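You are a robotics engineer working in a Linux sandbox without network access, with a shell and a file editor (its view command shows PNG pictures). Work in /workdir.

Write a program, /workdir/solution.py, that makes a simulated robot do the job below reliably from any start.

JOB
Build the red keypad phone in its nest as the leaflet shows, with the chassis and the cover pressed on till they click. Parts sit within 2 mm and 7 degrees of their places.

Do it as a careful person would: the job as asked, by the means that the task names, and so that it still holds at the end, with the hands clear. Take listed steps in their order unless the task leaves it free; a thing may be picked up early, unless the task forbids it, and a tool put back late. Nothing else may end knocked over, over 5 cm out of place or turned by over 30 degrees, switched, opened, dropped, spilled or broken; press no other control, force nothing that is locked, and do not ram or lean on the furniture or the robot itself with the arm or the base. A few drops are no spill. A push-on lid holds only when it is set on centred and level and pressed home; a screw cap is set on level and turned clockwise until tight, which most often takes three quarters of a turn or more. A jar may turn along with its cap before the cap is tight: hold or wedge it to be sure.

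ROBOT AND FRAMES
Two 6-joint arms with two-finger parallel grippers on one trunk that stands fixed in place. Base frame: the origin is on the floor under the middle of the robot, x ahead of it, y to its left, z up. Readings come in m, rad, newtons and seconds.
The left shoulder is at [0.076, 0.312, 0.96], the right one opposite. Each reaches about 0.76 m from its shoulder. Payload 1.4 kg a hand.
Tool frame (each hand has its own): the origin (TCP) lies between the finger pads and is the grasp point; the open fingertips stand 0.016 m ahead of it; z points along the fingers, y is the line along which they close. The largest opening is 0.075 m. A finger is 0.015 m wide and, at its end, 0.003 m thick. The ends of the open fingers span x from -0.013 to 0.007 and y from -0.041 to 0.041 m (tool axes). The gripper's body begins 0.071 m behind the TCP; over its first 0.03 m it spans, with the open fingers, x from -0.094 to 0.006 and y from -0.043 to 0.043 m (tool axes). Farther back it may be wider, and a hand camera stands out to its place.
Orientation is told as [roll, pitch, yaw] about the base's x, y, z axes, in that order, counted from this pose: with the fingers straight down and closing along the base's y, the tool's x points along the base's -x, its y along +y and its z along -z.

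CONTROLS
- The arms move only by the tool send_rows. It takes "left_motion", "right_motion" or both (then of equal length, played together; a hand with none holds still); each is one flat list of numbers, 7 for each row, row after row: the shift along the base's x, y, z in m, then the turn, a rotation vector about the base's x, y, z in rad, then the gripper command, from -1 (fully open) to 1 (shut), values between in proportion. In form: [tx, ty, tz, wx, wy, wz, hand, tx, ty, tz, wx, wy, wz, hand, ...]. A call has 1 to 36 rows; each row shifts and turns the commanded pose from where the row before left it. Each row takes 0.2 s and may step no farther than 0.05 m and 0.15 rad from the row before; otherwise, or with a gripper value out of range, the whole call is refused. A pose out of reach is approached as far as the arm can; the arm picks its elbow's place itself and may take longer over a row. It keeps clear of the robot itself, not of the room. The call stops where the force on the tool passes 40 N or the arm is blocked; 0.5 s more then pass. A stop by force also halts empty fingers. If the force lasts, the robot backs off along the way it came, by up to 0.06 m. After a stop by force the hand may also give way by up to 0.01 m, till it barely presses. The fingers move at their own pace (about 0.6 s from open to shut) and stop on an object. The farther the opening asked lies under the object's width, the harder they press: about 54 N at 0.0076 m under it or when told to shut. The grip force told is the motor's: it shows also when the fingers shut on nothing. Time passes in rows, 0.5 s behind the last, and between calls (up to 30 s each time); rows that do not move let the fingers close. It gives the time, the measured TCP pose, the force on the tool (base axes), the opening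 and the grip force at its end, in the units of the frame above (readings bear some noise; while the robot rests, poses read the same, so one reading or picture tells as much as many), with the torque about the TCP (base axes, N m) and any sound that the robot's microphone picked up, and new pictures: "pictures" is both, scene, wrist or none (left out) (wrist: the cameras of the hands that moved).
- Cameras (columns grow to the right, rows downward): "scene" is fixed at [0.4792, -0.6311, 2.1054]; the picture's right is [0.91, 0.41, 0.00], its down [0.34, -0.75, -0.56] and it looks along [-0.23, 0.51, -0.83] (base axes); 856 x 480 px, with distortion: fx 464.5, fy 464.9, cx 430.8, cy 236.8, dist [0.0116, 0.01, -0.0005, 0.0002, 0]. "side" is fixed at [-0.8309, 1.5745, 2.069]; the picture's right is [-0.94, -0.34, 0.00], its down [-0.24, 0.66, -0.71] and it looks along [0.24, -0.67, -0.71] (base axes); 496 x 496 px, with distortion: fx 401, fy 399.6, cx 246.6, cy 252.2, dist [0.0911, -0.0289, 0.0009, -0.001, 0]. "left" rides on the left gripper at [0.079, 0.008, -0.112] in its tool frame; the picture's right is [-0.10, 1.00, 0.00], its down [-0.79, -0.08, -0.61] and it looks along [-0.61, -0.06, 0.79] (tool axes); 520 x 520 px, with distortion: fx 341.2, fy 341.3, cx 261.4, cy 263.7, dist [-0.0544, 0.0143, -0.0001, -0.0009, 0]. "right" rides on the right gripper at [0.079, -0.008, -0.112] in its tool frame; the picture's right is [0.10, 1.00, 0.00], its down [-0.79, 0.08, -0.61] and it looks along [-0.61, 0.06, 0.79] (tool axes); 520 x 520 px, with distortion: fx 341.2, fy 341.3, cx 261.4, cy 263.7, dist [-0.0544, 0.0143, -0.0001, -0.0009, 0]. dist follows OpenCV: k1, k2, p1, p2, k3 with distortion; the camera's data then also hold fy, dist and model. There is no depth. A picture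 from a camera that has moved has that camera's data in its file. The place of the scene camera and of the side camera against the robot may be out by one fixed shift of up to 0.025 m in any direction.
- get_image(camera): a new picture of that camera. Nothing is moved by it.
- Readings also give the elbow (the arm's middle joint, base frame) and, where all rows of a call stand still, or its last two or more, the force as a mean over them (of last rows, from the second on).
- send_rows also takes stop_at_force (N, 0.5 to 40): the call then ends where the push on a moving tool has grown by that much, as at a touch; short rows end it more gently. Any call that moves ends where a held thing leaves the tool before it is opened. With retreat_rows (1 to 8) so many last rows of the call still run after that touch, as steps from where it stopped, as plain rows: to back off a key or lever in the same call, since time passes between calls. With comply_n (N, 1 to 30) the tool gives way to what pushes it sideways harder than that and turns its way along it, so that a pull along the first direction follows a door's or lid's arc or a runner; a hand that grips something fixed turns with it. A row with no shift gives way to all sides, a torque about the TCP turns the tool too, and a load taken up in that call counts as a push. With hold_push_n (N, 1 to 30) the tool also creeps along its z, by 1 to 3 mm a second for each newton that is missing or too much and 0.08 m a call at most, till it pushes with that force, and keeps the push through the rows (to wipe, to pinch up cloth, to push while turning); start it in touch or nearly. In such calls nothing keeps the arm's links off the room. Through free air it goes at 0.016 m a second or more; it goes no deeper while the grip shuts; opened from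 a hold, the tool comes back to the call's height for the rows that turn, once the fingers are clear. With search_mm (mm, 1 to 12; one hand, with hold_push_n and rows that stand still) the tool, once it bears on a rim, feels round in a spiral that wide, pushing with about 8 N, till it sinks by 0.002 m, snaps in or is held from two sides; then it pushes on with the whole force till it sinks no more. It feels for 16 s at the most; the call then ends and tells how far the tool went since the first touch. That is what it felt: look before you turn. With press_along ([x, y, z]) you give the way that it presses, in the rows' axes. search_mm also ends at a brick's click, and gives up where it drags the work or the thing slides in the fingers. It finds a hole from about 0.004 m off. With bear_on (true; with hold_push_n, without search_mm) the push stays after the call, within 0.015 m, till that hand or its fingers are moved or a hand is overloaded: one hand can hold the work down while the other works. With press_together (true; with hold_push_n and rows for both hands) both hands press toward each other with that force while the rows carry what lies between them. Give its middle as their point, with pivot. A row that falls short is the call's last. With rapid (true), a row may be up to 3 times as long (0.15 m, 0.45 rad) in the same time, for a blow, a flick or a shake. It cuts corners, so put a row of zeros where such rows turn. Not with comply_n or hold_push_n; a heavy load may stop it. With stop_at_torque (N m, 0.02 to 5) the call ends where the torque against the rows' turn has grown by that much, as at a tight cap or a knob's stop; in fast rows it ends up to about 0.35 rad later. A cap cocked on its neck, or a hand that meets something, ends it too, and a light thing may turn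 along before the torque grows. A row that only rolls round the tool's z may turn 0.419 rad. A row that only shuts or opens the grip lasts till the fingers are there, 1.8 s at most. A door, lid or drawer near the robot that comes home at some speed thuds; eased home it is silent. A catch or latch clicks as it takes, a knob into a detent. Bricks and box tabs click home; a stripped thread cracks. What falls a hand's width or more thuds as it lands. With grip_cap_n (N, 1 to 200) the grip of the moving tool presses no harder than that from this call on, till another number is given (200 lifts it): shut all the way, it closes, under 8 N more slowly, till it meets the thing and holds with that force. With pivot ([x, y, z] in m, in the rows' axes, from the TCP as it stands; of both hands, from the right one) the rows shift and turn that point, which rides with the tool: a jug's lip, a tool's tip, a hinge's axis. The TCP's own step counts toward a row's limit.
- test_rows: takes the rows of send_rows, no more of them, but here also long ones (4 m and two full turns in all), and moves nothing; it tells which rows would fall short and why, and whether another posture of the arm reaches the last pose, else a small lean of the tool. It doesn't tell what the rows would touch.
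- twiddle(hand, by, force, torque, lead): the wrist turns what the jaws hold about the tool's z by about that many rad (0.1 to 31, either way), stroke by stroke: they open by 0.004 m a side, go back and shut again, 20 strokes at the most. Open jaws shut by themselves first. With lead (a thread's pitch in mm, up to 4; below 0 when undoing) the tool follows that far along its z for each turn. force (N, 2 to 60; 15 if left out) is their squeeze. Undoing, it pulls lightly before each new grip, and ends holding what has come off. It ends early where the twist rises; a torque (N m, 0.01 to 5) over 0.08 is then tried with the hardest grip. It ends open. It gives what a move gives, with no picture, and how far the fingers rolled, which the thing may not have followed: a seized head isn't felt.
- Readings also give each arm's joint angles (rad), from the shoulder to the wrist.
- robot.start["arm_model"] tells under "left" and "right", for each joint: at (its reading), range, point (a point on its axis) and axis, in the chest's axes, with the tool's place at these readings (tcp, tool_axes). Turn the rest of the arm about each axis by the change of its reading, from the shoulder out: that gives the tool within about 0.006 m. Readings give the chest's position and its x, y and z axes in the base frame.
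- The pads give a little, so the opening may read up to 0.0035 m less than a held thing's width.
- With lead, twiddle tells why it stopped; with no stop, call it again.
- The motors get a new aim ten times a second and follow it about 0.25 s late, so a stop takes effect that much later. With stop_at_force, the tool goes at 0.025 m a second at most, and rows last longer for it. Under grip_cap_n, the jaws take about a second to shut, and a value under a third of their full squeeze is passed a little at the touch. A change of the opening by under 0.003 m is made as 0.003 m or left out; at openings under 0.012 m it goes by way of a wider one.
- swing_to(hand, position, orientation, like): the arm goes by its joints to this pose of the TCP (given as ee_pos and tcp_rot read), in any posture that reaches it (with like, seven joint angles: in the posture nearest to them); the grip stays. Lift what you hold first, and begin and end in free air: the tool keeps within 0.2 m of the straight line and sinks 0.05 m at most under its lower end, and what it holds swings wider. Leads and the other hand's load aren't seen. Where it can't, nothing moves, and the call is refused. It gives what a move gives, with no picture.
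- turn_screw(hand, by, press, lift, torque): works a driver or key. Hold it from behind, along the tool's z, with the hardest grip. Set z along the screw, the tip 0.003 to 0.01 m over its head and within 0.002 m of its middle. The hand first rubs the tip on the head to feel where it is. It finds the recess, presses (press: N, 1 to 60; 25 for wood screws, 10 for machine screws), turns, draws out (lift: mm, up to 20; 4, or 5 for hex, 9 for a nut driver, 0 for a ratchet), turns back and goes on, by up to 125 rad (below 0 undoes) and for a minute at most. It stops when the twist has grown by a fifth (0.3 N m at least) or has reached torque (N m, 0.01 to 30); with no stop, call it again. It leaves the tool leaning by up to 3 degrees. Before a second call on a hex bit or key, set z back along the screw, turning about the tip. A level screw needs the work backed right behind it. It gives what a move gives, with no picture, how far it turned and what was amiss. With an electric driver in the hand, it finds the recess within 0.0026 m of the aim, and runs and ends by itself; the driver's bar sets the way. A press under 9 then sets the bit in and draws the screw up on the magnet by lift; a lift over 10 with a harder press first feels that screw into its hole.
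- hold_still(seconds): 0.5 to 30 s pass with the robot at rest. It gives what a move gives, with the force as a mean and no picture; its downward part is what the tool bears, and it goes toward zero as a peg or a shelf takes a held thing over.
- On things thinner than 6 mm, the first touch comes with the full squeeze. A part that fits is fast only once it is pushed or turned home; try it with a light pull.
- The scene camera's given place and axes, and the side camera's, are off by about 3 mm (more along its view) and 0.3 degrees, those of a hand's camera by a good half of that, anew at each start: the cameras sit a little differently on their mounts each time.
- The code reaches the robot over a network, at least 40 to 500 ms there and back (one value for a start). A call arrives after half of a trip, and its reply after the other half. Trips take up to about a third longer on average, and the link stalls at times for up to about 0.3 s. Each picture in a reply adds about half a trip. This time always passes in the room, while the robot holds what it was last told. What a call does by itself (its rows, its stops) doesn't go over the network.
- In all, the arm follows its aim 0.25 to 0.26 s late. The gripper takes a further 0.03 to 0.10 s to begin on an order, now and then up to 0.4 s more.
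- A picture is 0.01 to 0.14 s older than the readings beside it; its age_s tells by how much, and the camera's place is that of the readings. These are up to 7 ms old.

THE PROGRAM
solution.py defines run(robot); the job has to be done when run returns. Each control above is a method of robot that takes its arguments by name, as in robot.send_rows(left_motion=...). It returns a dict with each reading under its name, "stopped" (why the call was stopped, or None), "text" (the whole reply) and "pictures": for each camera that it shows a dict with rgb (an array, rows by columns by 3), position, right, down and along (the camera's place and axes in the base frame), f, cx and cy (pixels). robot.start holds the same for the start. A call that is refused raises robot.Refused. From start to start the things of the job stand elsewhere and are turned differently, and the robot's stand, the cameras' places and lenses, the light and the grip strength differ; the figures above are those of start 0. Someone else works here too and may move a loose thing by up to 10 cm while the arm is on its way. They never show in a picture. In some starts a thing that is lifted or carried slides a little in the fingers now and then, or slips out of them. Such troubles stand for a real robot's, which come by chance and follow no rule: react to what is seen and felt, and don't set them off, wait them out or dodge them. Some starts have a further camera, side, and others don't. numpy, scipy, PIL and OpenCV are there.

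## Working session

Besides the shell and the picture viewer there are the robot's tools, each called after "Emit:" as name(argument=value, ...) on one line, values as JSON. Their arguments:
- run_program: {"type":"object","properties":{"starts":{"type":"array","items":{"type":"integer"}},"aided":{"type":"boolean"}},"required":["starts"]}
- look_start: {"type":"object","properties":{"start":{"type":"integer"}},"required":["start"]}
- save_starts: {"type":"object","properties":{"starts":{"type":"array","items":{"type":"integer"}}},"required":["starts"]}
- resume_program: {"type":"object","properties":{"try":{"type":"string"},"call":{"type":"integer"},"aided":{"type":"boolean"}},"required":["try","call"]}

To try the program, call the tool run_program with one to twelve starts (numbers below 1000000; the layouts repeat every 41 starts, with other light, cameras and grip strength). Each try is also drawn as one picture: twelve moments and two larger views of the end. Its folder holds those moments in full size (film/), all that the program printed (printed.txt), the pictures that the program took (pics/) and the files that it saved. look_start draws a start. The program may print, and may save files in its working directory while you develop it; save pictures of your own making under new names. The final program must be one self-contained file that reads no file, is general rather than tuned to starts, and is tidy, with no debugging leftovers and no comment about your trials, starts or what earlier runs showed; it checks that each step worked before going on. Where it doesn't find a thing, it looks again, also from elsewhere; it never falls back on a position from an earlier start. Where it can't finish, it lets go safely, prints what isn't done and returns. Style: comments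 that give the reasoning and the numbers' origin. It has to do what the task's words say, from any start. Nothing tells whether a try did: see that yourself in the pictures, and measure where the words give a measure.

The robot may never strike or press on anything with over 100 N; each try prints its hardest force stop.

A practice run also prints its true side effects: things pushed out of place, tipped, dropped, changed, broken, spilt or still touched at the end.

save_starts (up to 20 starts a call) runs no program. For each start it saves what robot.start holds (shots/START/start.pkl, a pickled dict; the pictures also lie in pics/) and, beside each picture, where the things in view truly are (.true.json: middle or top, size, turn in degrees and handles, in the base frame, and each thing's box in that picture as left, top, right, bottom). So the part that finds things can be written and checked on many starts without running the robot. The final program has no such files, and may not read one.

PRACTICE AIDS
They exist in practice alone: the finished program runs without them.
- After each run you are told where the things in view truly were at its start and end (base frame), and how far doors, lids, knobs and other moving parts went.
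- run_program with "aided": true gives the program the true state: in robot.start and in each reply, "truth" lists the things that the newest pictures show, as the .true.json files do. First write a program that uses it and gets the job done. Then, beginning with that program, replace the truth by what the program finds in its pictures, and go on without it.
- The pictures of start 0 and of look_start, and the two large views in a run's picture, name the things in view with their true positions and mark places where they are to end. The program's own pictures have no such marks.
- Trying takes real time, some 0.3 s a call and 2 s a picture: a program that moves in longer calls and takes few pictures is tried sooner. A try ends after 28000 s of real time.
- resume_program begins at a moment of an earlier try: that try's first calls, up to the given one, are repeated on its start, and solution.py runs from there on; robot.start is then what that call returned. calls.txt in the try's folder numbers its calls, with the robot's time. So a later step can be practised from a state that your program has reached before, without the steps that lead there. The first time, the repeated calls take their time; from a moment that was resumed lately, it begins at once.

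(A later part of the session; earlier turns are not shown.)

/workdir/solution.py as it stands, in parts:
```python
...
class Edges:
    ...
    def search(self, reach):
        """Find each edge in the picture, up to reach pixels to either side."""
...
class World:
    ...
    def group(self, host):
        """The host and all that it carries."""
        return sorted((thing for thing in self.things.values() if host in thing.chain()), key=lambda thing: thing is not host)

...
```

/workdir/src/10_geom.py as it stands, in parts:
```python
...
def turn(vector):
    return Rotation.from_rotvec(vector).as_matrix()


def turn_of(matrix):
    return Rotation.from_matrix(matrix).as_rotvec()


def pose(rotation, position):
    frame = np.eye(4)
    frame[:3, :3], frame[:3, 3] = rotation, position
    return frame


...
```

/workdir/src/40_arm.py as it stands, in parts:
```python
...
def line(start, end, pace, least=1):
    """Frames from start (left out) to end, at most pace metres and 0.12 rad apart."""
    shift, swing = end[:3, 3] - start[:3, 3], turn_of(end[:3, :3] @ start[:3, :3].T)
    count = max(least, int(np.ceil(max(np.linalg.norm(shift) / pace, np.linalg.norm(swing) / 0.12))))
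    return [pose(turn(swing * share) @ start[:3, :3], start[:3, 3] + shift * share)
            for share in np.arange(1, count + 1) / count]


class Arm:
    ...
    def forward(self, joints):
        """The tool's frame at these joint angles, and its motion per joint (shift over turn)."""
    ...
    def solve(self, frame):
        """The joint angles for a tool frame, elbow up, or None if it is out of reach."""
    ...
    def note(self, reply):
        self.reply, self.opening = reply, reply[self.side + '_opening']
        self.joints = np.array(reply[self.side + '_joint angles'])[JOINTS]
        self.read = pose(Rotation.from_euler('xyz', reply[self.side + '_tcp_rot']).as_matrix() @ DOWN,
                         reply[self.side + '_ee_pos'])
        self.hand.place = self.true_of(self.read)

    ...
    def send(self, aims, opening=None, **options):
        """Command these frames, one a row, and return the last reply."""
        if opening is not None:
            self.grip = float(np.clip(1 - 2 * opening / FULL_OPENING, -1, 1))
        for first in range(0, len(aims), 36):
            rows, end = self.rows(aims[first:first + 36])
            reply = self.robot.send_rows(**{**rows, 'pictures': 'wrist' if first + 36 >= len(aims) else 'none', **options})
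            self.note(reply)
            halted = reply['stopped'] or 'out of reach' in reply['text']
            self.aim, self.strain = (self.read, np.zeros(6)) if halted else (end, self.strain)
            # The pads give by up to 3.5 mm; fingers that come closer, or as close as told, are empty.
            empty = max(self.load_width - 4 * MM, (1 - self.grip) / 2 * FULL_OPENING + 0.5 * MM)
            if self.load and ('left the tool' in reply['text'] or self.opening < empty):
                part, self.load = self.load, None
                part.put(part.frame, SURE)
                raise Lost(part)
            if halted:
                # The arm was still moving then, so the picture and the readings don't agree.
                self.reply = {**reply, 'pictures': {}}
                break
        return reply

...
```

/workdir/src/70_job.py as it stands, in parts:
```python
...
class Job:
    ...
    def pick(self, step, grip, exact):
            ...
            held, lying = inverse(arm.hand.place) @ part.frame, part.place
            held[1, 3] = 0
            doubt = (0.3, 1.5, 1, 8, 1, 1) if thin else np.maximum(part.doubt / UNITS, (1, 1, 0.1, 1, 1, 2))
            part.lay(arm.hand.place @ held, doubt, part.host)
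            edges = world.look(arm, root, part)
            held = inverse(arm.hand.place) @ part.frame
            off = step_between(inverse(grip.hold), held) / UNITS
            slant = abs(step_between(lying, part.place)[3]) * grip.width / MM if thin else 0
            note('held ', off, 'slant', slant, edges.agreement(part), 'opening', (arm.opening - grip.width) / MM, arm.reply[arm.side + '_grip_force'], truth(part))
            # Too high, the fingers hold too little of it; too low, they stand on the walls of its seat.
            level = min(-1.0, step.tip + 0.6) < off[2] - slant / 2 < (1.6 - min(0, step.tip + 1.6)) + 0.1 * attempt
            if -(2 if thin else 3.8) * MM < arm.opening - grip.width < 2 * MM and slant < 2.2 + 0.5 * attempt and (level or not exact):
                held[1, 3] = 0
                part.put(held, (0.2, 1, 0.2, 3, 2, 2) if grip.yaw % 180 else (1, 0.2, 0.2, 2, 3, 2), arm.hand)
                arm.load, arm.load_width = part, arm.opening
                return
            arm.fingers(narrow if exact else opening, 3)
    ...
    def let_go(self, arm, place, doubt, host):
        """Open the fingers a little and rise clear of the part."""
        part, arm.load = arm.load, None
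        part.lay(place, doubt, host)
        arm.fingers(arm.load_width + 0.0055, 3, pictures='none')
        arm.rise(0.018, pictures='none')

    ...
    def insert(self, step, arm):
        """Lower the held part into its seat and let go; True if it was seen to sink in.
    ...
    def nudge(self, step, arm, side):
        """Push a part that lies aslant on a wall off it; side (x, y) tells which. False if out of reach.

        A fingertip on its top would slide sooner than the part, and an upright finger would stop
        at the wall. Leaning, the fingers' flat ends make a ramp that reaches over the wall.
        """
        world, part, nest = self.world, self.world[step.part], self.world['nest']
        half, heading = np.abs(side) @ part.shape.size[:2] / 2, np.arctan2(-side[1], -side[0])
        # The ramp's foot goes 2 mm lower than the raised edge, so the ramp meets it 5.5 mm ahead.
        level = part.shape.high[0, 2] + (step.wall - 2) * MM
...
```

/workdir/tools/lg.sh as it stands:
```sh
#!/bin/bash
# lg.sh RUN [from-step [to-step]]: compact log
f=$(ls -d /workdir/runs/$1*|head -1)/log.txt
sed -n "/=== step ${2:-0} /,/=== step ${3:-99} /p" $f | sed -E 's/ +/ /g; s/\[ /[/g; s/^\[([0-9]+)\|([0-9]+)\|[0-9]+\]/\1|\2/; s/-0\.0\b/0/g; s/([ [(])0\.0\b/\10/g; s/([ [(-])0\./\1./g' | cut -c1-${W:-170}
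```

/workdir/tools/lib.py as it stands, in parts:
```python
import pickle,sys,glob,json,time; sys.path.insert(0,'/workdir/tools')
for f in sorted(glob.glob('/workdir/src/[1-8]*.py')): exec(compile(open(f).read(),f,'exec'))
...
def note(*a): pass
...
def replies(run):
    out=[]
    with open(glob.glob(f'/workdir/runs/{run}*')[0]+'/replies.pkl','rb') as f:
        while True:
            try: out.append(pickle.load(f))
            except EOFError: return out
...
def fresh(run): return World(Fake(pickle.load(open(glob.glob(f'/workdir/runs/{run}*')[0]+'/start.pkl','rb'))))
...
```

```bash
cd /workdir && cat > tools/tc.py <<'EOF'
# tc.py RUN a b side name... : calls with the hand's reading and the true places
import sys; sys.path.insert(0,'/workdir/tools')
from lib import *
run,a,b,side=sys.argv[1],int(sys.argv[2]),int(sys.argv[3]),sys.argv[4]
for n,name,kw,o in replies(run):
    if a<=n<=b and name=='send_rows':
        k=side if side+'_motion' in kw else ('left' if side=='right' else 'right')
        r=np.array(kw[k+'_motion']).reshape(-1,7)
        f=lambda v:','.join('%.1f'%x for x in v)
        print(n,k[0],len(r),f(r[:,:3].sum(0)*1e3),'|',f(np.array(o[k+'_ee_pos'])*1e3),'op%.1f'%(o[k+'_opening']*1e3),'F',','.join('%.0f'%x for x in o[k+'_force']),*[f"{t['name'][:5]} {t['centre'][0]*1000:.0f} {t['centre'][1]*1000:.0f} {t['foot_top_z'][0]*1000-740:.0f}-{t['foot_top_z'][1]*1000-740:.0f} y{t['yaw']:.0f} t{t['tilt']};" for t in o.get('truth') or [] if t['name'] in sys.argv[5:]])
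EOF
python tools/tc.py 040_start95 486 530 right chassis 'main board' | awk '$1<490 || ($1>499 && $1<511) || $1>524'
```

```text
486 r 1 -0.4,-0.5,-0.7 | 436.4,-30.8,776.5 op58.7 F 0,1,0 main  436 -38 14-23 y-90 t3; chass 435 -39 15-28 y-90 t1;
487 r 1 0.0,0.0,0.0 | 436.4,-30.8,776.6 op58.7 F -0,0,-1 main  436 -38 14-23 y-90 t3; chass 435 -39 15-28 y-90 t1;
488 r 6 0.0,0.0,0.0 | 437.0,-30.5,777.7 op53.6 F -1,-1,-1 main  436 -38 14-23 y-90 t3; chass 435 -39 16-29 y-90 t1;
489 r 2 -1.9,-2.3,15.7 | 434.2,-33.4,787.9 op53.6 F 0,1,-1 main  436 -38 14-23 y-90 t3; chass 432 -41 26-39 y-90 t1;
500 r 1 -2.4,3.0,0.1 | 434.7,-30.4,777.7 op53.6 F -1,-1,1 main  436 -36 14-23 y-90 t3; chass 434 -40 15-29 y-90 t1;
501 r 1 0.0,0.0,0.0 | 434.7,-30.4,777.7 op53.6 F -1,-2,2 main  436 -36 14-23 y-90 t3; chass 434 -40 15-29 y-90 t1;
502 r 1 2.5,1.5,5.0 | 434.5,-29.7,778.5 op53.6 F -0,-0,-2 main  436 -36 14-23 y-90 t3; chass 434 -40 16-30 y-90 t1;
503 r 3 0.0,0.0,0.0 | 435.1,-30.5,778.1 op59.5 F 1,0,-0 main  436 -36 14-23 y-90 t3; chass 435 -40 14-29 y-90 t3;
504 r 6 1.2,0.9,21.7 | 435.1,-31.5,793.4 op59.5 F -0,1,-1 main  436 -36 14-23 y-90 t3; chass 435 -40 14-29 y-90 t3;
505 r 3 28.6,7.5,-6.7 | 464.9,-21.2,794.2 op59.5 F -2,-2,-0 main  436 -36 14-23 y-90 t3; chass 435 -40 14-29 y-90 t3;
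506 r 6 -100.2,-2.3,0.6 | 364.0,-26.1,791.0 op59.5 F 1,2,-0 main  428 -36 14-23 y-86 t4; chass 426 -41 15-30 y-86 t3;
507 r 15 73.2,-77.8,5.0 | 438.5,-101.5,801.7 op31.7 F 1,-0,1 main  428 -36 14-23 y-86 t4; chass 426 -41 15-30 y-86 t3;
508 r 6 -2.8,-4.8,-19.9 | 434.8,-107.4,780.5 op31.7 F -5,-1,0 main  428 -36 14-23 y-86 t4; chass 426 -41 15-30 y-86 t3;
509 r 1 0.5,1.1,1.1 | 434.6,-106.5,780.8 op31.7 F -0,-0,-0 main  428 -36 14-23 y-86 t4; chass 426 -41 15-30 y-86 t3;
510 r 1 0.6,0.7,0.9 | 436.3,-105.6,781.8 op31.7 F -0,0,0 main  428 -36 14-23 y-86 t4; chass 426 -41 15-30 y-86 t3;
525 r 1 -0.1,1.5,0.0 | 436.7,-96.5,779.2 op31.7 F 0,0,0 main  429 -32 14-23 y-88 t4; chass 428 -33 15-27 y-87 t0;
526 r 1 1.3,-0.4,1.5 | 436.9,-96.9,779.1 op31.7 F -0,-0,-0 main  429 -32 14-23 y-88 t4; chass 428 -33 15-27 y-87 t0;
527 r 3 -1.5,-9.2,6.7 | 435.6,-105.2,783.0 op31.7 F 1,1,-1 main  429 -32 14-23 y-88 t4; chass 428 -33 15-27 y-87 t0;
528 r 6 2.5,1.1,19.8 | 436.3,-104.4,802.0 op31.7 F -0,0,-2 main  429 -32 14-23 y-88 t4; chass 428 -33 15-27 y-87 t0;
529 r 14 36.8,80.4,-16.7 | 475.3,-24.0,793.1 op31.7 F 1,0,0 main  429 -32 14-23 y-88 t4; chass 428 -33 15-27 y-87 t0;
530 r 6 -101.3,1.0,4.8 | 372.3,-24.3,791.1 op31.7 F 2,1,-0 main  393 -41 0-23 y-67 t13; chass 394 -43 1-32 y-65 t12;
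```

```bash
cd /workdir && grep -l -E 'search_mm|hold_push' dev/*.py runs/*/solution.py runs/*/*.py 2>/dev/null | head; grep -n -E 'search_mm|hold_push' dev/*.py | cut -c1-200; ls runs/040_start82 | head -30; python - <<'EOF'
import re,glob,numpy as np
D={}
for f in glob.glob('runs/040_*/log.txt'):
    step=None; hov=None
    for l in open(f):
        m=re.search(r'=== step (\d+) (.*)',l)
        if m: step=m.group(2)
        m=re.match(r'\[(\d+)\S*\] (hover|down|slide) +\[([^\]]*)\]',l)
        if m and step!='test card':
            v=np.array(m.group(3).split(),float)
            if m.group(2)=='hover': hov=v
            if m.group(2)=='down': D.setdefault(step,[]).append(np.r_[hov[:3],v[:3]])
for k,v in D.items():
    v=np.array(v); print(k,len(v),'hover',v[:,:3].mean(0).round(1),v[:,:3].std(0).round(1),'down',v[:,3:].mean(0).round(1),v[:,3:].std(0).round(1),'in',np.mean(v[:,5]<1.5).round(2))
EOF
```

```text
dev/exp1.py
runs/017_start45/solution.py
runs/017_start7/solution.py
runs/018_start4/solution.py
runs/018_start5/solution.py
runs/019_start4/solution.py
runs/020_start4/solution.py
runs/023_start45/solution.py
runs/017_start45/solution.py
runs/017_start7/solution.py
dev/exp1.py:42:            for s in ('left', 'right'): o = r.send_rows(**{s + '_motion': [0, 0, 0, 0, 0, 0, -1] * 2}, hold_push_n=3, press_along=[0, 0, -1])
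calls.txt
check0.pkl
check1.pkl
check2.pkl
check3.pkl
check4.pkl
check5.pkl
check6.pkl
check7.pkl
check8.pkl
film
film.png
log.txt
looks
pics
printed.txt
replies.pkl
solution.py
start.pkl
face shell 13 hover [ 0.3 -0.   5.8] [0.6 0.5 0.5] down [0.4 0.6 2.2] [1.  0.8 1. ] in 0.23
microphone 19 hover [0.  0.1 4.5] [0.6 0.5 0.6] down [0.5 1.4 2.5] [1.5 1.5 2.3] in 0.42
earpiece 23 hover [ 0.3 -0.3  4.3] [0.5 0.6 0.8] down [0.1 0.8 2.1] [1.2 1.3 1.3] in 0.3
keypad 15 hover [0.1 0.3 4.7] [0.4 0.6 0.6] down [0.4 0.8 1.8] [0.9 1.  1.6] in 0.4
display 20 hover [ 0.  -0.1  4.7] [0.6 0.6 0.6] down [1.3 1.8 3.1] [1.2 1.4 2.6] in 0.25
main board 16 hover [ 0.2 -0.3  6.7] [0.5 0.5 0.6] down [0.1 1.  2.6] [1.  1.3 1.8] in 0.38
chassis 18 hover [0.2 0.2 6.2] [0.6 0.6 0.7] down [0.  0.7 2.5] [1.1 1.3 1. ] in 0.11
vibration motor 30 hover [-0.1  0.   4.9] [0.6 0.6 0.5] down [-0.1  0.8  3.1] [1.2 1.  1.4] in 0.1
torch lamp 11 hover [-0.3 -0.1  5.3] [0.7 0.5 0.6] down [0.2 0.9 1.4] [1.6 1.2 1.5] in 0.64
camera 12 hover [-0.1 -0.   5.4] [0.8 0.5 1. ] down [0.4 0.1 1.8] [1.1 1.6 1.3] in 0.42
aerial 11 hover [-0.3 -0.5  4.8] [0.6 0.6 1. ] down [-0.7  0.7  2.2] [0.6 0.9 1.1] in 0.27
loudspeaker 16 hover [ 0.3 -0.3  5.4] [0.7 0.6 0.7] down [-0.3  0.9  2.3] [1.8 1.8 2.4] in 0.62
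small battery 10 hover [ 0.1 -0.2  5. ] [0.6 0.4 0.6] down [-1.1  1.   2.8] [1.4 1.4 2.3] in 0.5
battery cover 13 hover [-0.3 -0.2  5.5] [0.5 0.6 0.6] down [1.  1.  2.3] [1.1 0.7 1.6] in 0.31
```

```bash
cd /workdir && cat > tools/j1.py <<'EOF'
import sys; sys.path.insert(0,'/workdir/tools')
from lib import *
rows=[]
for s in (82,83,84,89,90,95,98,102,107,112,117,121):
    W=fresh(f'040_start{s}'); sync={k:True for k in W.arms}; prev={}
    for n,name,kw,o in replies(f'040_start{s}'):
        if name!='send_rows': continue
        for k,a in W.arms.items():
            if k+'_motion' not in kw: continue
            r=np.array(kw[k+'_motion']).reshape(-1,7)
            for x in r: a.aim=pose(turn(x[3:6])@a.aim[:3,:3],a.aim[:3,3]+x[:3])
            op=a.opening; a.note(o)
            if o['stopped'] or 'out of reach' in o['text']: sync[k]=False
            if not sync[k]: continue
            J=a.forward(a.joints)[1]
            d=np.r_[a.aim[:3,3]-a.read[:3,3],turn_of(a.aim[:3,:3]@a.read[:3,:3].T)]
            lag=np.linalg.solve(J,d)
            if k in prev:
                p=prev[k]
                dr=np.r_[a.read[:3,3]-p['read'][:3,3],turn_of(a.read[:3,:3]@p['read'][:3,:3].T)]
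                da=np.r_[a.aim[:3,3]-p['aim'][:3,3],turn_of(a.aim[:3,:3]@p['aim'][:3,:3].T)]
                rows.append(dict(s=s,n=n,k=k,nrows=len(r),lag0=p['lag'],lag=lag,dq=np.linalg.solve(J,dr),dc=np.linalg.solve(J,da),dr=dr,da=da,z=a.read[2,3],dop=a.opening-op,J=J,F=np.array(o[k+'_force']),q=a.joints,dj=a.joints-p['q'],grip=o[k+'_grip_force'],pic=kw.get('pictures')))
            prev[k]=dict(read=a.read,aim=a.aim,lag=lag,q=a.joints)
pickle.dump(rows,open('/workdir/view/j.pkl','wb')); print(len(rows))
EOF
python tools/j1.py; cat > tools/j2.py <<'EOF'
import pickle,numpy as np,cv2
R=pickle.load(open('/workdir/view/j.pkl','rb'))
R=[r for r in R if np.abs(r['da'][:3]).max()<0.025 and np.abs(r['da'][3:]).max()<0.1 and abs(r['dop'])<0.001 and np.abs(r['da']).max()>0]
im=np.full((900,1350,3),255,np.uint8)
for j in range(6):
    ox,oy=225+450*(j%3),225+450*(j//3)
    for g in range(-30,31,10):
        cv2.line(im,(ox+g*7,oy-210),(ox+g*7,oy+210),(220,220,220)); cv2.line(im,(ox-210,oy+g*7),(ox+210,oy+g*7),(220,220,220) if g else (150,150,150))
    for r in R:
        x,y=(r['lag0'][j]+r['dc'][j])*1e3,r['dq'][j]*1e3
        if abs(x)<31 and abs(y)<31: cv2.circle(im,(int(ox+x*7),int(oy-y*7)),1,(200,0,0) if r['nrows']==1 else (0,0,220),-1)
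cv2.imwrite('/workdir/view/p.png',im); print(len(R))
EOF
python tools/j2.py
```

```text
7160
3982
```

View /workdir/view/p.png

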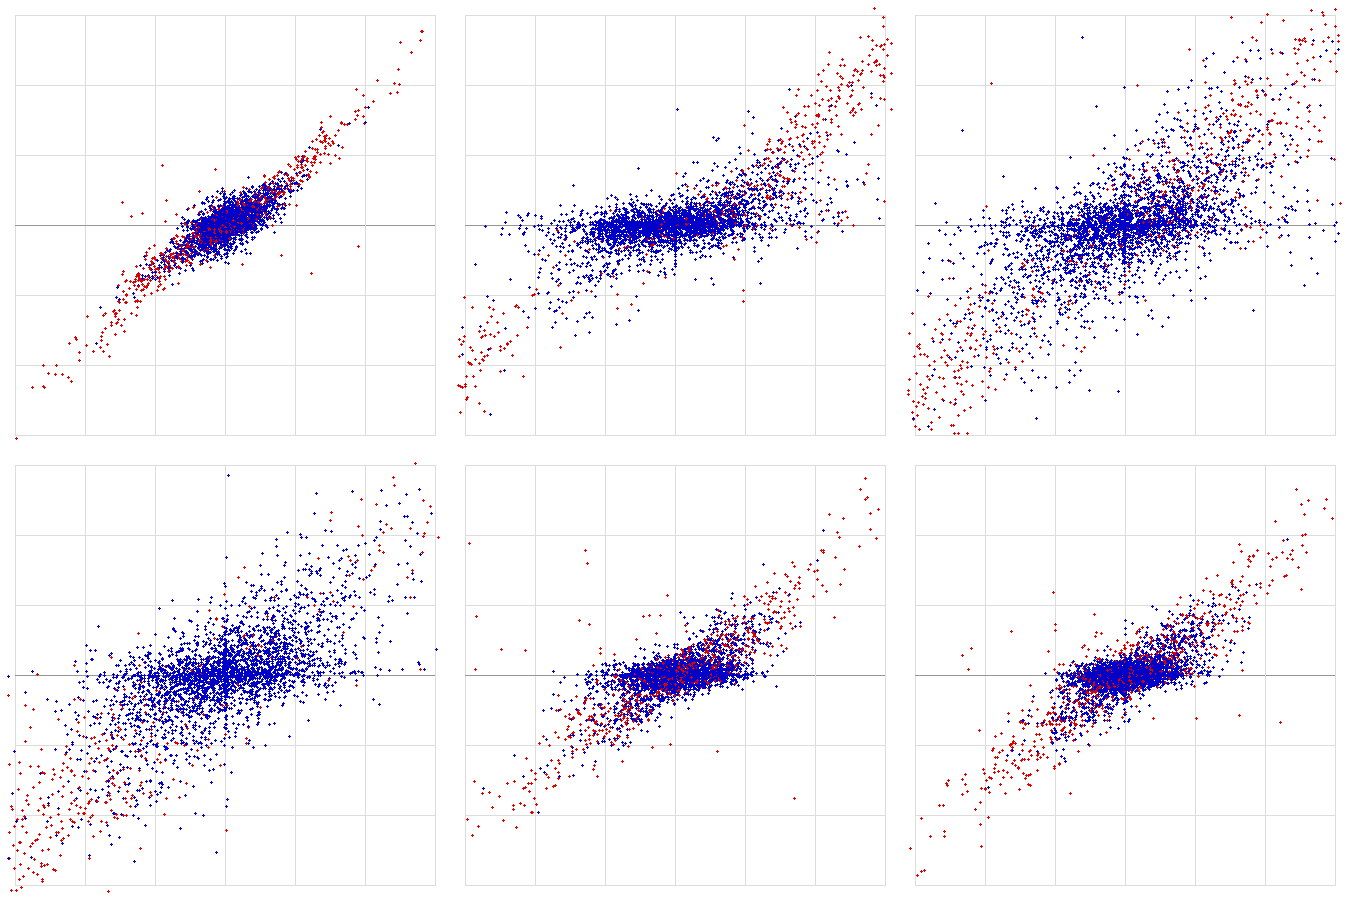

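```bash
cd /workdir && cat > tools/j3.py <<'EOF'
import pickle,numpy as np
from scipy.optimize import least_squares
np.set_printoptions(precision=2,suppress=True,linewidth=200)
A=pickle.load(open('/workdir/view/j.pkl','rb'))
def plane(r):
    t=r['J'][:3,0]/np.linalg.norm(r['J'][:3,0]); rad=np.cross(t,[0,0,1]); rad*=np.sign(rad[0]); return np.array([rad,t,[0,0,1]])
def f(x,p):
    s,w,g,o=p.reshape(4,6); x=x-o
    sp=lambda u:w*np.logaddexp(0,u/w)
    return g*x+(1-g)*(sp(x-s)-sp(-x-s))
for name,sel in (('1 row',lambda r:r['nrows']==1 and np.abs(r['da'][:3]).max()<0.004),('2-3 rows',lambda r:r['nrows'] in (2,3) and np.abs(r['da'][:3]).max()<0.015),('4-7',lambda r:3<r['nrows']<8 and np.abs(r['da'][:3]).max()<0.03)):
    R=[r for r in A if sel(r) and np.abs(r['da'][3:]).max()<0.1 and abs(r['dop'])<0.001 and np.abs(r['da']).max()>0 and np.abs(r['lag'][1])<0.03]
    X=np.array([r['lag0']+r['dc'] for r in R])*1e3; Y=np.array([r['dq'] for r in R])*1e3; M=np.array([plane(r)@r['J'][:3] for r in R])
    p0=np.r_[[4,9,5,5,4,4],[2]*6,[.1]*6,[0]*6].astype(float)
    p=least_squares(lambda p:(f(X,p)-Y).ravel(),p0,loss='soft_l1',f_scale=2,bounds=(np.r_[[0]*6,[.3]*6,[0]*6,[-5]*6],np.r_[[30]*6,[10]*6,[1]*6,[5]*6])).x
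    E=Y-f(X,p); C=np.einsum('nij,nj->ni',M,E); D=np.einsum('nij,nj->ni',M,Y)
    mad=lambda v:1.48*np.median(np.abs(v-np.median(v,0)),0)
    print(name,len(R),'\n',p.reshape(4,6),'\n joint resid',mad(E),'cart move',mad(D),'cart resid',mad(C),C.std(0))
    print(' corr',np.corrcoef(E.T)[[1,1,2],[2,3,3]])
    # extra linear terms
    Z=np.c_[np.ones(len(R)),np.einsum('nij,nj->ni',M,f(X,p)),np.einsum('nij,nj->ni',M,X),np.array([plane(r)@r['da'][:3] for r in R])*1e3]
    B=np.linalg.lstsq(Z,D,rcond=None)[0]; print(B.T, mad(D-Z@B))
EOF
python tools/j3.py
```

```text
1 row 2935 
 [[ 3.82 26.92 30.   23.87  9.45  6.48]
 [ 2.24 10.   10.   10.    2.52  2.27]
 [ 0.    0.    0.22  0.13  0.06  0.  ]
 [ 0.07 -1.2   0.53 -0.85 -0.07  0.49]] 
 joint resid [1.27 1.77 3.98 3.78 1.37 1.33] cart move [0.5  0.61 0.59] cart resid [0.58 0.53 0.73] [0.82 0.64 0.88]
 corr [-0.75  0.64 -0.84]
[[-0.01 -0.54  0.11  0.27  0.44 -0.02 -0.13  0.42 -0.04 -0.07]
 [ 0.01  0.08  0.23 -0.01 -0.02  0.16  0.01 -0.02  0.41 -0.01]
 [-0.    0.04 -0.01  0.44  0.04  0.04  0.04  0.08 -0.04  0.1 ]] [0.56 0.44 0.65]
2-3 rows 369 
 [[ 8.59  8.72 24.8  30.    5.45  9.08]
 [ 1.14  5.69  5.62  0.64  3.56  2.92]
 [ 0.59  0.    0.66  0.75  0.    0.4 ]
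 [-0.08 -0.09  0.67 -0.09  0.57  0.87]] 
 joint resid [1.52 4.04 6.29 6.45 2.39 2.52] cart move [1.72 1.65 3.26] cart resid [0.95 0.57 1.47] [1.12 0.6  2.09]
 corr [-0.41  0.1  -0.81]
[[-0.33  0.73  0.13  0.1  -0.12 -0.06  0.03  0.37 -0.01 -0.18]
 [-0.12 -0.06  0.76  0.02  0.03 -0.07 -0.01  0.04  0.23 -0.03]
 [-0.34  0.33 -0.55  0.74 -0.17  0.53  0.07 -0.08 -0.11  0.02]] [0.8  0.52 1.48]
4-7 410 
 [[ 2.83  9.   30.   30.    5.88  5.01]
 [ 2.05  0.44  0.62 10.    3.53  3.6 ]
 [ 0.    0.11  0.83  0.86  0.    0.  ]
 [-0.15 -1.37  0.16 -0.02 -0.06  0.45]] 
 joint resid [1.36 3.8  7.02 6.33 1.93 1.89] cart move [ 1.37  1.33 22.42] cart resid [0.71 0.53 0.89] [0.78 0.57 2.19]
 corr [-0.39  0.01 -0.86]
[[-0.24  0.3  -0.04  0.13  0.55 -0.02 -0.12  0.09  0.07 -0.02]
 [ 0.01  0.08  0.78 -0.03 -0.06  0.05  0.04 -0.02  0.15 -0.02]
 [ 0.34  0.58 -0.    0.91 -0.06 -0.   -0.13 -0.29  0.    0.23]] [0.6  0.46 0.87]
```

```bash
cd /workdir && W=150 tools/lg.sh 040_start98 3 | head -36; python tools/tc.py 040_start98 233 256 left keypad 'face shell' | awk '$1<238 || $1>250'
```

```text
218|51 === step 3 keypad
219|51 grip left 0 0 direct
220|52 pick [-1.0 .6 27.4] (1 176) .98
221|53 pick [.4 -1.5 5.3] (1 189) .98
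233|54 pick [1.0 -.3 -.5] (1 191) .98
234|55 held [1.2 -.1 -.2 .6 -.3 -.2] slant 0 (.99 154) opening -.70 13.70 T[473 252 10 y-100 t1]
235|55 reply: stopped in row 17 (left hand): the held thing left the tool; the commanded pose is now the measured one
235|55 TROUBLE the keypad is not where it was T[447 60 12 y-91 t0]
237|56 make out keypad .26 [446.0 60.4 750.6] -90.85 .99 .79
237|56 make out keypad .26 [444.3 60.7 751.2] -2.33 .33 .76
237|56 make out keypad .26 [445.9 60.0 750.8] 89.88 .79 .76
237|56 make out keypad .26 [447.7 61.5 751.1] 179.35 .24 .80
237|57 weak look keypad None
239|57 grip left 0 0 staged
240|58 pick [3.9 1.3 26.6] (1 164) .63
241|59 pick [-.4 -2.1 4.1] (1 178) .60
249|60 pick [-2.0 -.9 -1.2] (1 181) .62
250|61 held [-2.6 1.2 1.5 1.6 .2 -.9] slant 0 (1 164) opening 1.70 14.60 T[443 61 12 y-92 t0]
251|62 weak look nest None
252|62 stage [.8 .6 2.7 0 -.2 0] T[342 61 19 y-120 t0]
256|63 weak look nest None
256|63 TROUBLE the nest is not where it was T[343 59 4 y-120 t0]
258|63 grip left 0 0 direct
259|64 weak look nest None
259|64 TROUBLE the nest is not where it was T[343 59 4 y-120 t0]
261|64 grip left 0 5 direct
262|65 weak look nest None
262|65 TROUBLE the nest is not where it was T[343 59 4 y-120 t0]
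264|65 grip left 0 10 direct
265|66 weak look nest None
265|66 TROUBLE the nest is not where it was T[343 59 4 y-120 t0]
267|66 grip left 0 -5 direct
268|67 weak look nest None
268|67 TROUBLE the nest is not where it was T[343 59 4 y-120 t0]
271|67 grip right 180 10 direct
272|68 weak look nest None
233 l 1 0.0,0.0,0.0 | 472.4,251.9,767.0 op49.9 F -1,0,0 face  434 60 8-18 y-90 t0; keypa 473 252 10-15 y-100 t0;
234 l 6 0.0,0.0,0.0 | 472.7,252.1,767.8 op41.3 F -1,1,0 face  434 60 8-18 y-90 t0; keypa 473 252 10-16 y-100 t1;
235 l 19 -41.2,-216.6,18.5 | 434.0,36.0,800.2 op12.1 F 6,-5,-1 face  434 60 8-18 y-90 t0; keypa 447 60 12-17 y-91 t0;
236 l 6 0.9,-0.7,23.7 | 431.1,37.4,817.0 op0.0 F -1,2,-0 face  434 60 8-18 y-90 t0; keypa 447 60 12-17 y-91 t0;
237 l 12 -1.0,-0.9,42.4 | 431.1,34.2,865.5 op74.9 F -2,1,-1 face  434 60 8-18 y-90 t0; keypa 447 60 12-17 y-91 t0;
251 l 15 -106.9,-1.3,6.8 | 337.0,53.1,776.4 op43.7 F -0,-0,-0 face  334 64 14-25 y-115 t1; keypa 342 61 19-24 y-120 t0;
252 l 7 2.3,1.2,-21.7 | 338.7,52.4,760.6 op43.7 F -2,0,5 face  335 63 0-10 y-115 t0; keypa 343 59 4-9 y-120 t0;
253 l 1 -2.2,-2.1,6.4 | 337.6,51.2,761.5 op43.7 F 4,-3,0 face  335 63 0-10 y-115 t0; keypa 343 59 4-9 y-120 t0;
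254 l 3 0.0,0.0,0.0 | 337.3,52.1,760.6 op49.5 F 0,-1,0 face  335 63 0-10 y-115 t0; keypa 343 59 4-9 y-120 t0;
255 l 6 1.3,-1.3,21.0 | 337.0,52.3,776.7 op49.5 F 0,-0,-1 face  335 63 0-10 y-115 t0; keypa 343 59 4-9 y-120 t0;
256 l 2 0.0,0.0,0.0 | 337.6,52.0,777.9 op69.4 F 2,-1,-1 face  335 63 0-10 y-115 t0; keypa 343 59 4-9 y-120 t0;
```

```bash
cd /workdir && W=150 tools/lg.sh 040_start107 12 | grep -v '  *at ' | grep -v ' at \[' | head -50;  W=150 tools/lg.sh 040_start107 6 7 | head -24
```

```text
672|165 === step 12 test card
673|165 grip right 180 5 direct
674|166 pick [-1.6 -.5 30.3] (.95 140) .98
675|167 pick [1.6 .1 -.2] (.87 128) .99
685|168 pick [1.4 .1 -.7] (.88 130) .99
686|169 held [-1.1 -.4 1.5 3.9 .8 .3] slant 1.66 (.95 91) opening -.25 8.50 T[534 -324 10 y-90 t4]
690|171 hover [-.9 -.6 7.9 -.8 .6 -.3] [-.7 .5 .1] slid [1.9 -.2 0 -.2 -.1 -.2] T[433 -34 27 y-90 t2]
693|172 hover [-.1 -.9 6.7 -.4 .4 0] [0 .7 -1.1] slid [1.9 -.2 0 0 -.1 0] T[433 -35 26 y-90 t2]
709|173 hover [-.8 -.6 7.5 .5 2.1 .2] [-.4 .7 -.2] slid [1.7 -.2 0 .7 2.1 .3] T[433 -35 27 y-90 t2]
716|174 hover [.3 .7 6.6 -.6 -1.5 -.4] [0 -.9 -1.1] slid [1.8 -.2 0 0 .5 0] T[434 -36 26 y-90 t4]
726|175 hover [-1.1 -.3 8.2 -.1 -.8 0] [-1.3 .3 .5] slid [1.9 -.2 0 -.2 -.2 -.3] T[433 -34 28 y-90 t2]
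737|176 hover [-.4 -.3 7.3 .6 .7 .6] [-.3 .4 -.4] slid [1.8 -.2 0 .3 .5 .2] T[433 -35 27 y-90 t1]
741|178 rest [-1.7 -.4 1.0 -2.8 4.2 2.0] lift 2.08 [7.1 7.3 6.7 7.8 8.0] .80 T[434 -35 22 y-89 t6]
769|180 ramp [-1 0] left [.6 .7 .6] T[434 -35 22 y-89 t6]
782|182 rest [1.2 -.6 .5 -3.2 1.7 0] lift 1.32 [7.1 7.3 4.5 6.9 8.1] .82 T[434 -38 22 y-91 t0]
792|184 ramp [0 -1] right [.5 0 .1] T[434 -38 22 y-91 t0]
803|186 rest [1.7 -.7 .3 -2.9 1.9 1.1] lift 1.08 [8.3 7.7 8.5 8.5 7.9] .86 T[434 -38 22 y-91 t0]
824|188 ramp [1 0] right [-.2 .8 -.5] T[434 -38 22 y-91 t0]
834|190 rest [1.3 -.6 .3 -2.4 1.3 .9] lift .85 [8.9 7.5 4.3 8.3 8.4] .87 T[434 -38 22 y-91 t0]
850|192 ramp [0 -1] right [.1 -.6 -.6] T[434 -38 22 y-91 t0]
861|194 rest [1.1 -.7 .3 -4.2 1.5 0] lift 1.34 [5.7 6.5 5.0 5.5 8.1] .86 T[434 -38 22 y-91 t0]
880|196 ramp [0 -1] right [-.8 .4 -.6] T[434 -38 22 y-91 t0]
897|198 rest [2.0 -.8 .9 .9 2.3 -1.2] lift 1.28 [8.3 8.1 8.8 8.9 8.7] .83 T[434 -38 22 y-91 t0]
919|200 ramp [1 0] right [-.1 -.6 .4] T[434 -38 22 y-91 t0]
933|202 rest [1.3 -.7 .4 -3.6 1.8 .4] lift 1.28 [8.0 7.8 4.3 8.2 8.6] .87 T[434 -37 22 y-91 t0]
940|204 ramp [0 -1] right [-1.0 .7 -.2] T[434 -37 22 y-91 t0]
952|206 rest [1.3 -.6 .5 -3.4 -2.9 1.2] lift 1.54 [8.6 8.4 5.0 8.5 8.9] .86 T[434 -38 22 y-91 t0]
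966|208 ramp [1 0] right [-1.1 .8 -.6] T[434 -38 22 y-91 t0]
976|210 rest [1.2 -.8 .6 -.9 -1.2 .3] lift .83 [8.0 7.4 4.3 8.6 8.6] .84 T[434 -38 22 y-91 t0]
387|99 === step 6 chassis
388|99 grip right 180 10 direct
389|100 weak look chassis (.48 202)
389|100 pick [4.1 -7.4 23.1] (.48 202) .92
390|101 pick [6.8 -.1 14.8] (.75 294) .93
398|102 pick [.3 1.3 -1.4] (.61 245) .95
401|103 pick [0 .9 -.5] (.61 245) .95
402|104 held [.1 0 .7 0 0 -.1] slant 0 (.63 240) opening -1.00 25.40 T[538 -398 0 y-163 t0]
403|105 over [-2.8 -1.5 23.0 .8 .7 -.6] slid [-.3 0 0 .6 .4 -.1] (.61 211) T[432 -37 35 y-90 t1]
419|106 hover [.8 .6 7.0 -.4 -.1 0] slid [-.3 0 0 .3 .4 -.1] (.61 207) T[434 -41 18 y-90 t1]
420|107 down [-.9 -.2 2.4 .3 .5 0] slid [-.4 0 0 .4 .8 -.1] (.63 216) T[433 -39 15 y-90 t1]
426|108 slide [-.5 .1 3.2 -.3 .1 .1] slid [-.3 0 0 .2 .9 -.1] (.62 214) T[434 -39 14 y-89 t1]
432|109 slide [-.2 .3 3.0 .2 .2 0] slid [-.3 0 0 .2 1.0 -.1] (.64 222) T[434 -39 14 y-90 t1]
437|111 rest [-1.2 -.7 .3 0 .4 .8] lift .41 [4.4 3.8 4.3 4.3 3.5] .94 T[433 -40 13 y-91 t0]
451|112 touch [2.4 2.9 -1.2]
452|112 push 6.00 16.00
453|112 push 10.80 32.00
454|112 push 16.50 48.00
455|112 reply: heard: snap
455|112 push 22.00 64.00
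457|113 pressed [-1.4 .4 -.7 0 0 -.2] T[434 -40 12 y-90 t0]
457|113 === step 7 vibration motor
```

```bash
cd /workdir && W=110 tools/lg.sh 040_start89 7 8 | grep -v ' at \[' | sed -E 's/slid \[[^]]*\]//' | awk 'NR<=22 || NR%3==0' | head -44; W=150 tools/lg.sh 040_start107 5 6 | grep -v ' at \['| sed -E 's/slid \[[^]]*\]//' | tail -14
```

```text
372|95 === step 7 vibration motor
375|95 grip right 90 20 staged
376|96 pick [-1.6 -3.0 28.0] (.8 94) .89
377|97 pick [2.2 1.0 3.7] (.74 82) .90
386|98 pick [1.0 1.7 -1.0] (.67 65) .90
387|99 held [-.2 1.4 .6 .2 -.1 .1] slant 0 (.59 36) opening -.50 9.40 T[594 -263 10 y-97 t1]
389|100 stage [.7 -.2 -1.6 0 -.1 .6] T[362 8 20 y-31 t2]
390|100 stage [.6 3.1 -2.1 .4 -.3 -.3] T[362 8 20 y-31 t2]
394|101 staged [-.3 .4 0 0 0 -.6] (.69 80) T[357 16 0 y-32 t0]
396|101 grip left 0 0 direct
397|102 pick [-2.5 -3.3 29.3] (.78 65) .53
398|103 pick [-.3 .9 5.6] (.97 83) .58
405|104 pick [-.9 1.0 .4] (.97 76) .56
406|105 held [-.7 -.2 -.4 -.1 .1 -.4] slant 0 (.96 47) opening -1.10 13.80 T[358 17 0 y-34 t1]
407|106 over [2.3 -1.9 22.2 .8 -2.0 -.6]  (.98 46) T[432 25 40 y-90 t2]
410|107 hover [-.9 1.2 5.4 .2 1.0 -.4]  (1 32) T[436 28 23 y-90 t2]
429|108 hover [-.8 .1 5.0 .1 .1 .2]  (1 32) T[434 28 23 y-89 t1]
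430|109 down [1.5 2.5 3.3 .7 -.8 0]  (1 47) T[437 26 21 y-89 t1]
433|110 slide [.6 .6 2.7 -.2 .8 0]  (1 32) T[435 27 21 y-89 t1]
439|111 slide [.5 .2 1.8 .3 .1 -.2]  (.94 42) T[434 27 20 y-89 t1]
445|112 hover [.2 -.5 5.0 -.2 -.6 .2]  (1 47) T[434 27 23 y-89 t1]
446|113 down [.4 .7 1.8 .1 .5 0]  (.96 43) T[435 27 20 y-89 t1]
458|115 slide [.7 0 1.8 .1 .1 -.2]  (.92 40) T[434 27 20 y-89 t1]
479|118 slide [.3 .2 1.8 .1 0 -.1]  (.98 45) T[435 27 20 y-89 t1]
516|124 rest [.1 .4 1.3 7.4 0 3.7] lift 2.31 [7.3 7.1 4.9 7.7 7.6] .70 T[434 27 19 y-89 t0]
538|128 grip left 90 0 staged
548|131 pick [-1.0 -.2 1.1] (.78 94) .65
552|133 stage [1.3 1.1 -1.8 .2 0 .1] T[358 17 19 y-63 t9]
558|135 pick [1.3 1.2 33.4] (.97 78) .53
582|138 held [-.7 -.2 .7 -.1 0 .2] slant 0 (.9 43) opening -1.10 13.50 T[353 12 0 y-62 t1]
588|141 down [.2 1.9 3.1 .7 .1 -.1]  (1 31) T[436 27 21 y-90 t1]
613|144 hover [-1.0 0 5.1 0 -.1 -.1]  (1 31) T[434 29 23 y-90 t1]
626|147 slide [.5 .9 3.1 .3 1.5 .1]  (1 31) T[435 28 21 y-89 t2]
645|150 slide [1.1 0 3.1 .1 .1 -.1]  (1 46) T[434 27 21 y-90 t1]
684|153 hover [.5 -.9 5.6 .2 -.4 0]  (1 46) T[433 27 23 y-90 t1]
694|156 slide [.1 .4 3.0 .2 .3 -.2]  (1 31) T[435 28 21 y-90 t1]
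727|162 rest [.2 0 .3 3.0 3.1 0] lift .86 [7.2 4.0 6.3 6.9 6.6] .70 T[434 28 19 y-90 t0]
360|90 weak look nest None
360|90 TROUBLE the nest is not where it was T[434 -39 14 y-90 t0]
363|90 grip right 180 5 direct
364|91 pick [4.4 -2.4 29.8] (1 226) .66
365|92 pick [-2.3 2.5 1.2] (.94 237) .64
367|92 reply: stopped in row 1 (right hand): the held thing left the tool; the commanded pose is now the measured one
371|92 reply: stopped in row 1 (right hand): the held thing left the tool; the commanded pose is now the measured one
372|93 pick [0 -.2 0] (.95 196) .65
373|94 held [.2 -.1 .4 -.1 .6 .1] slant .03 (.99 203) opening -.90 14.50 T[434 -40 14 y-90 t0]
374|95 over [1.7 -3.4 12.5 -.5 -.6 .1]  (.99 217) T[430 -43 26 y-90 t1]
381|96 hover [-.3 -.5 7.5 -.1 0 .1]  (1 229) T[433 -41 22 y-90 t0]
382|97 down [-.3 .6 .4 .3 .3 -.3]  (.98 214) T[434 -41 15 y-90 t0]
387|99 rest [.2 .3 .2 .1 .1 -.2] lift .16 [10.8 9.5 9.3 9.2 9.3] .66 T[434 -41 14 y-90 t0]
387|99 === step 6 chassis
```

```bash
cd /workdir && W=120 tools/lg.sh 040_start117 14 | grep -v ' at \[' | sed -E 's/slid \[[^]]*\]//' | grep -E 'rest|ramp|grip|held|down' | head -30;  W=150 tools/lg.sh 040_start89 12 | sed -E 's/slid \[[^]]*\]//' | head -24
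```

```text
843|201 grip right 0 0 staged
854|205 held [.4 .1 .8 .2 -.3 -.6] slant 0 (.96 111) opening -.50 22.50 T[326 -297 0 y-5 t4]
862|206 grip left 0 0 direct
874|210 held [.4 -.2 .1 .3 -.2 -.4] slant 0 (.75 87) opening -.50 23.40 T[258 -4 0 y-32 t0]
901|214 down [3.7 1.5 4.6 .7 -1.0 -.2]  (.5 59) T[385 7 21 y-91 t2]
913|216 down [2.0 1.4 3.8 1.9 -1.9 -.7]  (.47 54) T[385 9 21 y-91 t2]
940|221 down [.8 1.2 3.2 .4 0 -.3]  (.56 57) T[385 10 19 y-90 t3]
973|225 down [.7 1.2 2.9 .6 -.2 -.2]  (.49 51) T[385 10 19 y-90 t2]
990|229 down [.4 1.2 2.6 1.4 -.2 -.2]  (.49 49) T[385 10 19 y-90 t2]
1017|233 down [.2 -.1 2.7 .2 -.1 -.1]  (.49 51) T[384 10 19 y-90 t2]
1022|235 rest [0 0 .1 -1.2 .1 -.2] lift .57 [7.1 6.5 5.8 6.6 6.5] .84 T[384 10 20 y-90 t0]
941|215 === step 12 test card
942|215 grip right 90 15 direct
943|216 pick [.2 .4 30.7] (.93 136) .97
944|217 pick [1.6 -.8 -1.3] (.96 141) .93
954|218 pick [-.1 -.9 -1.0] (.98 143) .94
955|219 held [0 -.5 -2.4 -7.3 .1 -.1] slant 1.90 (.55 46) opening -.90 7.80 T[589 -309 15 y-98 t5]
956|220 pick [.4 -.1 3.5] (.96 140) .95
967|221 pick [-.3 .3 .4] (.92 135) .94
968|222 held [0 -.3 .6 1.9 .2 -.2] slant .53 (.79 51) opening -1.20 11.70 T[590 -308 10 y-98 t8]
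971|224 hover [.4 -.2 6.9 .8 .5 -1.3] [.4 -.4 .7]  T[434 12 28 y-89 t8]
999|225 hover [.7 .7 5.8 -.3 -.4 .9] [-.7 -.7 -.4]  T[435 12 27 y-88 t8]
1003|225 reply: stopped in row 1 (right hand): the held thing left the tool; the commanded pose is now the measured one
1003|225 TROUBLE the test card is not where it was T[435 12 27 y-88 t8]
1005|226 make out test card .63 [437.8 8.9 763.7] -87.54 .97 .82
1005|226 make out test card .63 [434.6 12.3 763.3] -.45 .83 .65
1005|226 make out test card .63 [441.3 8.4 763.2] 91.41 .45 .22
1005|226 make out test card .63 [434.7 9.3 763.1] -179.86 .59 .52
1005|226 make out test card .14 [432.3 5.4 763.4] 168.05 .47 .62
1005|226 make out test card .14 [436.0 7.9 763.5] -102.09 .38 .70
1005|226 make out test card .14 [432.2 6.8 763.3] -9.28 .30 .39
1005|226 make out test card .14 [429.4 8.1 763.8] 93.19 .74 .63
1005|227 weak look test card None
1007|227 grip left 0 5 direct
1008|228 pick [7.4 3.5 27.9] (.96 72) .95
```

```bash
cd /workdir && cat > tools/r1.py <<'EOF'
import re,glob,sys,numpy as np
FOOT={'face shell':8,'main board':14,'chassis':12,'test card':22,'battery cover':20}
D={}
for f in sorted(sum([glob.glob(f'/workdir/runs/{a}*/log.txt') for a in sys.argv[1:]],[])):
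    for l in open(f):
        m=re.search(r'=== step (\d+) (.*)',l)
        if m: step=m.group(2); i=int(m.group(1))
        m=re.match(r'\[\d+\|(\d+)\S*\] rest +\[([^\]]*)\] lift (\S+) \[([^\]]*)\] (\S+) T\[(\S+) (\S+) (\S+) y(\S+) t(\d+)',l)
        if m:
            v=np.array(m.group(2).split(),float); foot=int(m.group(8)); t=int(m.group(10))
            ok=t==0 and foot==FOOT.get(step,9 if i<6 else 19)
            D.setdefault(step,[]).append((ok,float(m.group(3)),np.abs(v[:2]).max(),f.split('/')[-2].split('start')[1]+':'+m.group(1),foot,t))
for k,v in D.items():
    g=[x for x in v if x[0]]; b=[x for x in v if not x[0]]
    print(k,'seated lift',*[f'{x:.1f}' for x in sorted(x[1] for x in g)[-6:]],'aside',*[f'{x:.1f}' for x in sorted(x[2] for x in g)[-3:]],f'n={len(g)} | not:',*[f'{x[1]:.1f}/{x[2]:.1f}({x[3]} {x[4]}t{x[5]})' for x in b])
EOF
python tools/r1.py 038 040
```

```text
face shell seated lift 0.3 0.3 0.4 0.5 0.7 0.9 aside 0.5 0.6 3.1 n=19 | not:
microphone seated lift 0.4 0.4 0.4 0.5 0.6 1.0 aside 0.5 0.5 0.6 n=18 | not: 3.6/3.1(98:32 9t18)
earpiece seated lift 0.6 0.6 0.6 0.6 0.8 0.9 aside 0.5 0.7 0.7 n=17 | not: 2.5/2.4(48:48 9t16) 2.5/2.0(89:39 9t16) 1.3/2.1(98:47 9t17)
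keypad seated lift 0.0 0.0 0.0 0.1 0.1 0.2 aside 0.4 0.4 0.5 n=15 | not:
display seated lift 0.0 0.0 0.0 0.1 0.3 0.5 aside 0.4 0.4 0.4 n=15 | not:
main board seated lift 0.4 0.4 0.4 0.5 0.5 0.5 aside 0.7 0.7 0.7 n=15 | not:
chassis seated lift aside n=0 | not: 0.3/0.4(41:89 13t0) 0.6/0.5(43:88 13t0) -0.0/0.5(48:105 13t0) 3.9/0.6(54:90 12t2) 0.9/0.7(54:105 13t0) 2.3/1.3(102:99 13t1) 1.7/1.3(102:103 13t1) 0.4/1.2(107:111 13t0) 0.6/0.3(112:89 13t0) 2.5/0.5(117:104 12t2) 2.3/0.5(117:108 12t2) 2.7/0.4(117:112 12t2) 2.7/1.0(117:123 13t0) 1.5/1.0(117:127 13t0) -0.7/1.1(121:87 13t0) 1.3/0.4(82:86 12t2) 0.8/0.9(83:80 13t0) 1.1/0.3(84:75 13t0) 0.0/0.2(89:93 13t0) 0.6/0.4(90:120 13t0) 0.9/2.6(95:110 15t1) 0.3/3.2(95:114 15t1) 0.1/3.0(95:118 15t1) 5.0/0.9(95:130 15t3) -0.1/1.8(95:134 1t12) 1.6/1.2(95:153 12t2)
vibration motor seated lift 2.3 2.9 3.2 3.5 3.6 3.9 aside 1.2 1.7 3.0 n=19 | not:
torch lamp seated lift 0.4 0.4 0.6 0.6 0.9 1.1 aside 0.6 0.6 1.1 n=11 | not: 2.5/2.3(54:127 19t15)
camera seated lift 0.7 0.8 0.9 1.1 1.3 1.3 aside 0.6 0.8 1.1 n=10 | not: 0.7/0.4(112:162 19t12)
aerial seated lift 0.2 0.3 0.3 0.3 0.4 0.7 aside 0.6 0.7 1.1 n=11 | not:
loudspeaker seated lift 0.1 0.2 0.3 0.4 0.5 0.6 aside 0.5 0.6 0.8 n=11 | not:
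test card seated lift 1.1 1.3 1.3 1.3 1.3 1.5 aside 1.7 1.7 2.0 n=17 | not: 1.3/0.5(102:181 22t6) 2.1/1.7(107:178 22t6)
small battery seated lift 0.4 0.4 0.5 0.9 1.3 1.7 aside 0.7 0.7 0.7 n=9 | not: 1.6/2.6(121:215 19t4)
battery cover seated lift -0.7 -0.6 -0.1 0.4 0.6 1.0 aside 0.8 1.2 1.3 n=7 | not: 0.7/0.3(121:234 20t1)
```

```bash
cd /workdir && cat tools/looks.py | head -40; for s in 89 112 83; do grep -n ' rest ' runs/040_start$s/log.txt | sed -n '8,10p' | cut -c1-30; done; python tools/looks.py 040_start89 97 103 123 124 161 162 -c 45 -s 5 -n 3
```

```text
import lib; from lib import *
# usage: looks.py run n1 n2 ... [-c halfsize] [-s scale] [-r] raw
a=sys.argv[1:]; run=glob.glob(f'/workdir/runs/{a[0]}*')[0]; half=130; sc=2; raw='-r' in a; cols=3
if '-c' in a: i=a.index('-c'); half=int(a[i+1]); del a[i:i+2]
if '-s' in a: i=a.index('-s'); sc=int(a[i+1]); del a[i:i+2]
if '-n' in a: i=a.index('-n'); cols=int(a[i+1]); del a[i:i+2]
ims=[]
for n in [x for x in a[1:] if x!='-r']:
    L=pickle.load(open(f'{run}/looks/{int(n):03d}.pkl','rb')); rgb=cv2.imdecode(L['pic']['rgb'],1)
    im=cv2.resize(rgb[...,::-1],None,fx=sc,fy=sc,interpolation=cv2.INTER_CUBIC).copy(); e=L['edges']
    if e and not raw:
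        for p,b,w,t in zip(e['u'],e['r'],e['w'],e['t']):
            c=(0,255,0) if abs(b)<1 and w>.25*t else ((255,0,255) if w>.25*t else (255,255,0))
            cv2.circle(im,tuple((((p+.5)*sc-.5)*8).astype(int)),4+sc*2,c,-1,cv2.LINE_AA,3)
    if half<260:
        cx,cy=260,max(half,235); im=im[(cy-half)*sc:(cy+half)*sc,(cx-half)*sc:(cx+half)*sc]
    im=np.ascontiguousarray(im[::-1,::-1]); cv2.putText(im,n,(5,20),0,.7,(0,255,255),2); ims.append(im)
sheet('p.png',ims,min(cols,len(ims)))
98:[359|93|694] rest  [-0.2  0
133:[484|120|928] rest  [  0.2
142:[516|124|997] rest  [0.1 0
134:[501|125|771] rest  [ 0.4 
156:[585|144|916] rest  [ 0.4 
177:[659|162|1055] rest  [ 0.2
107:[333|98|665] rest  [ 0.2 -
130:[427|118|824] rest  [ 0.3 
155:[527|140|1009] rest  [ 0.3
```

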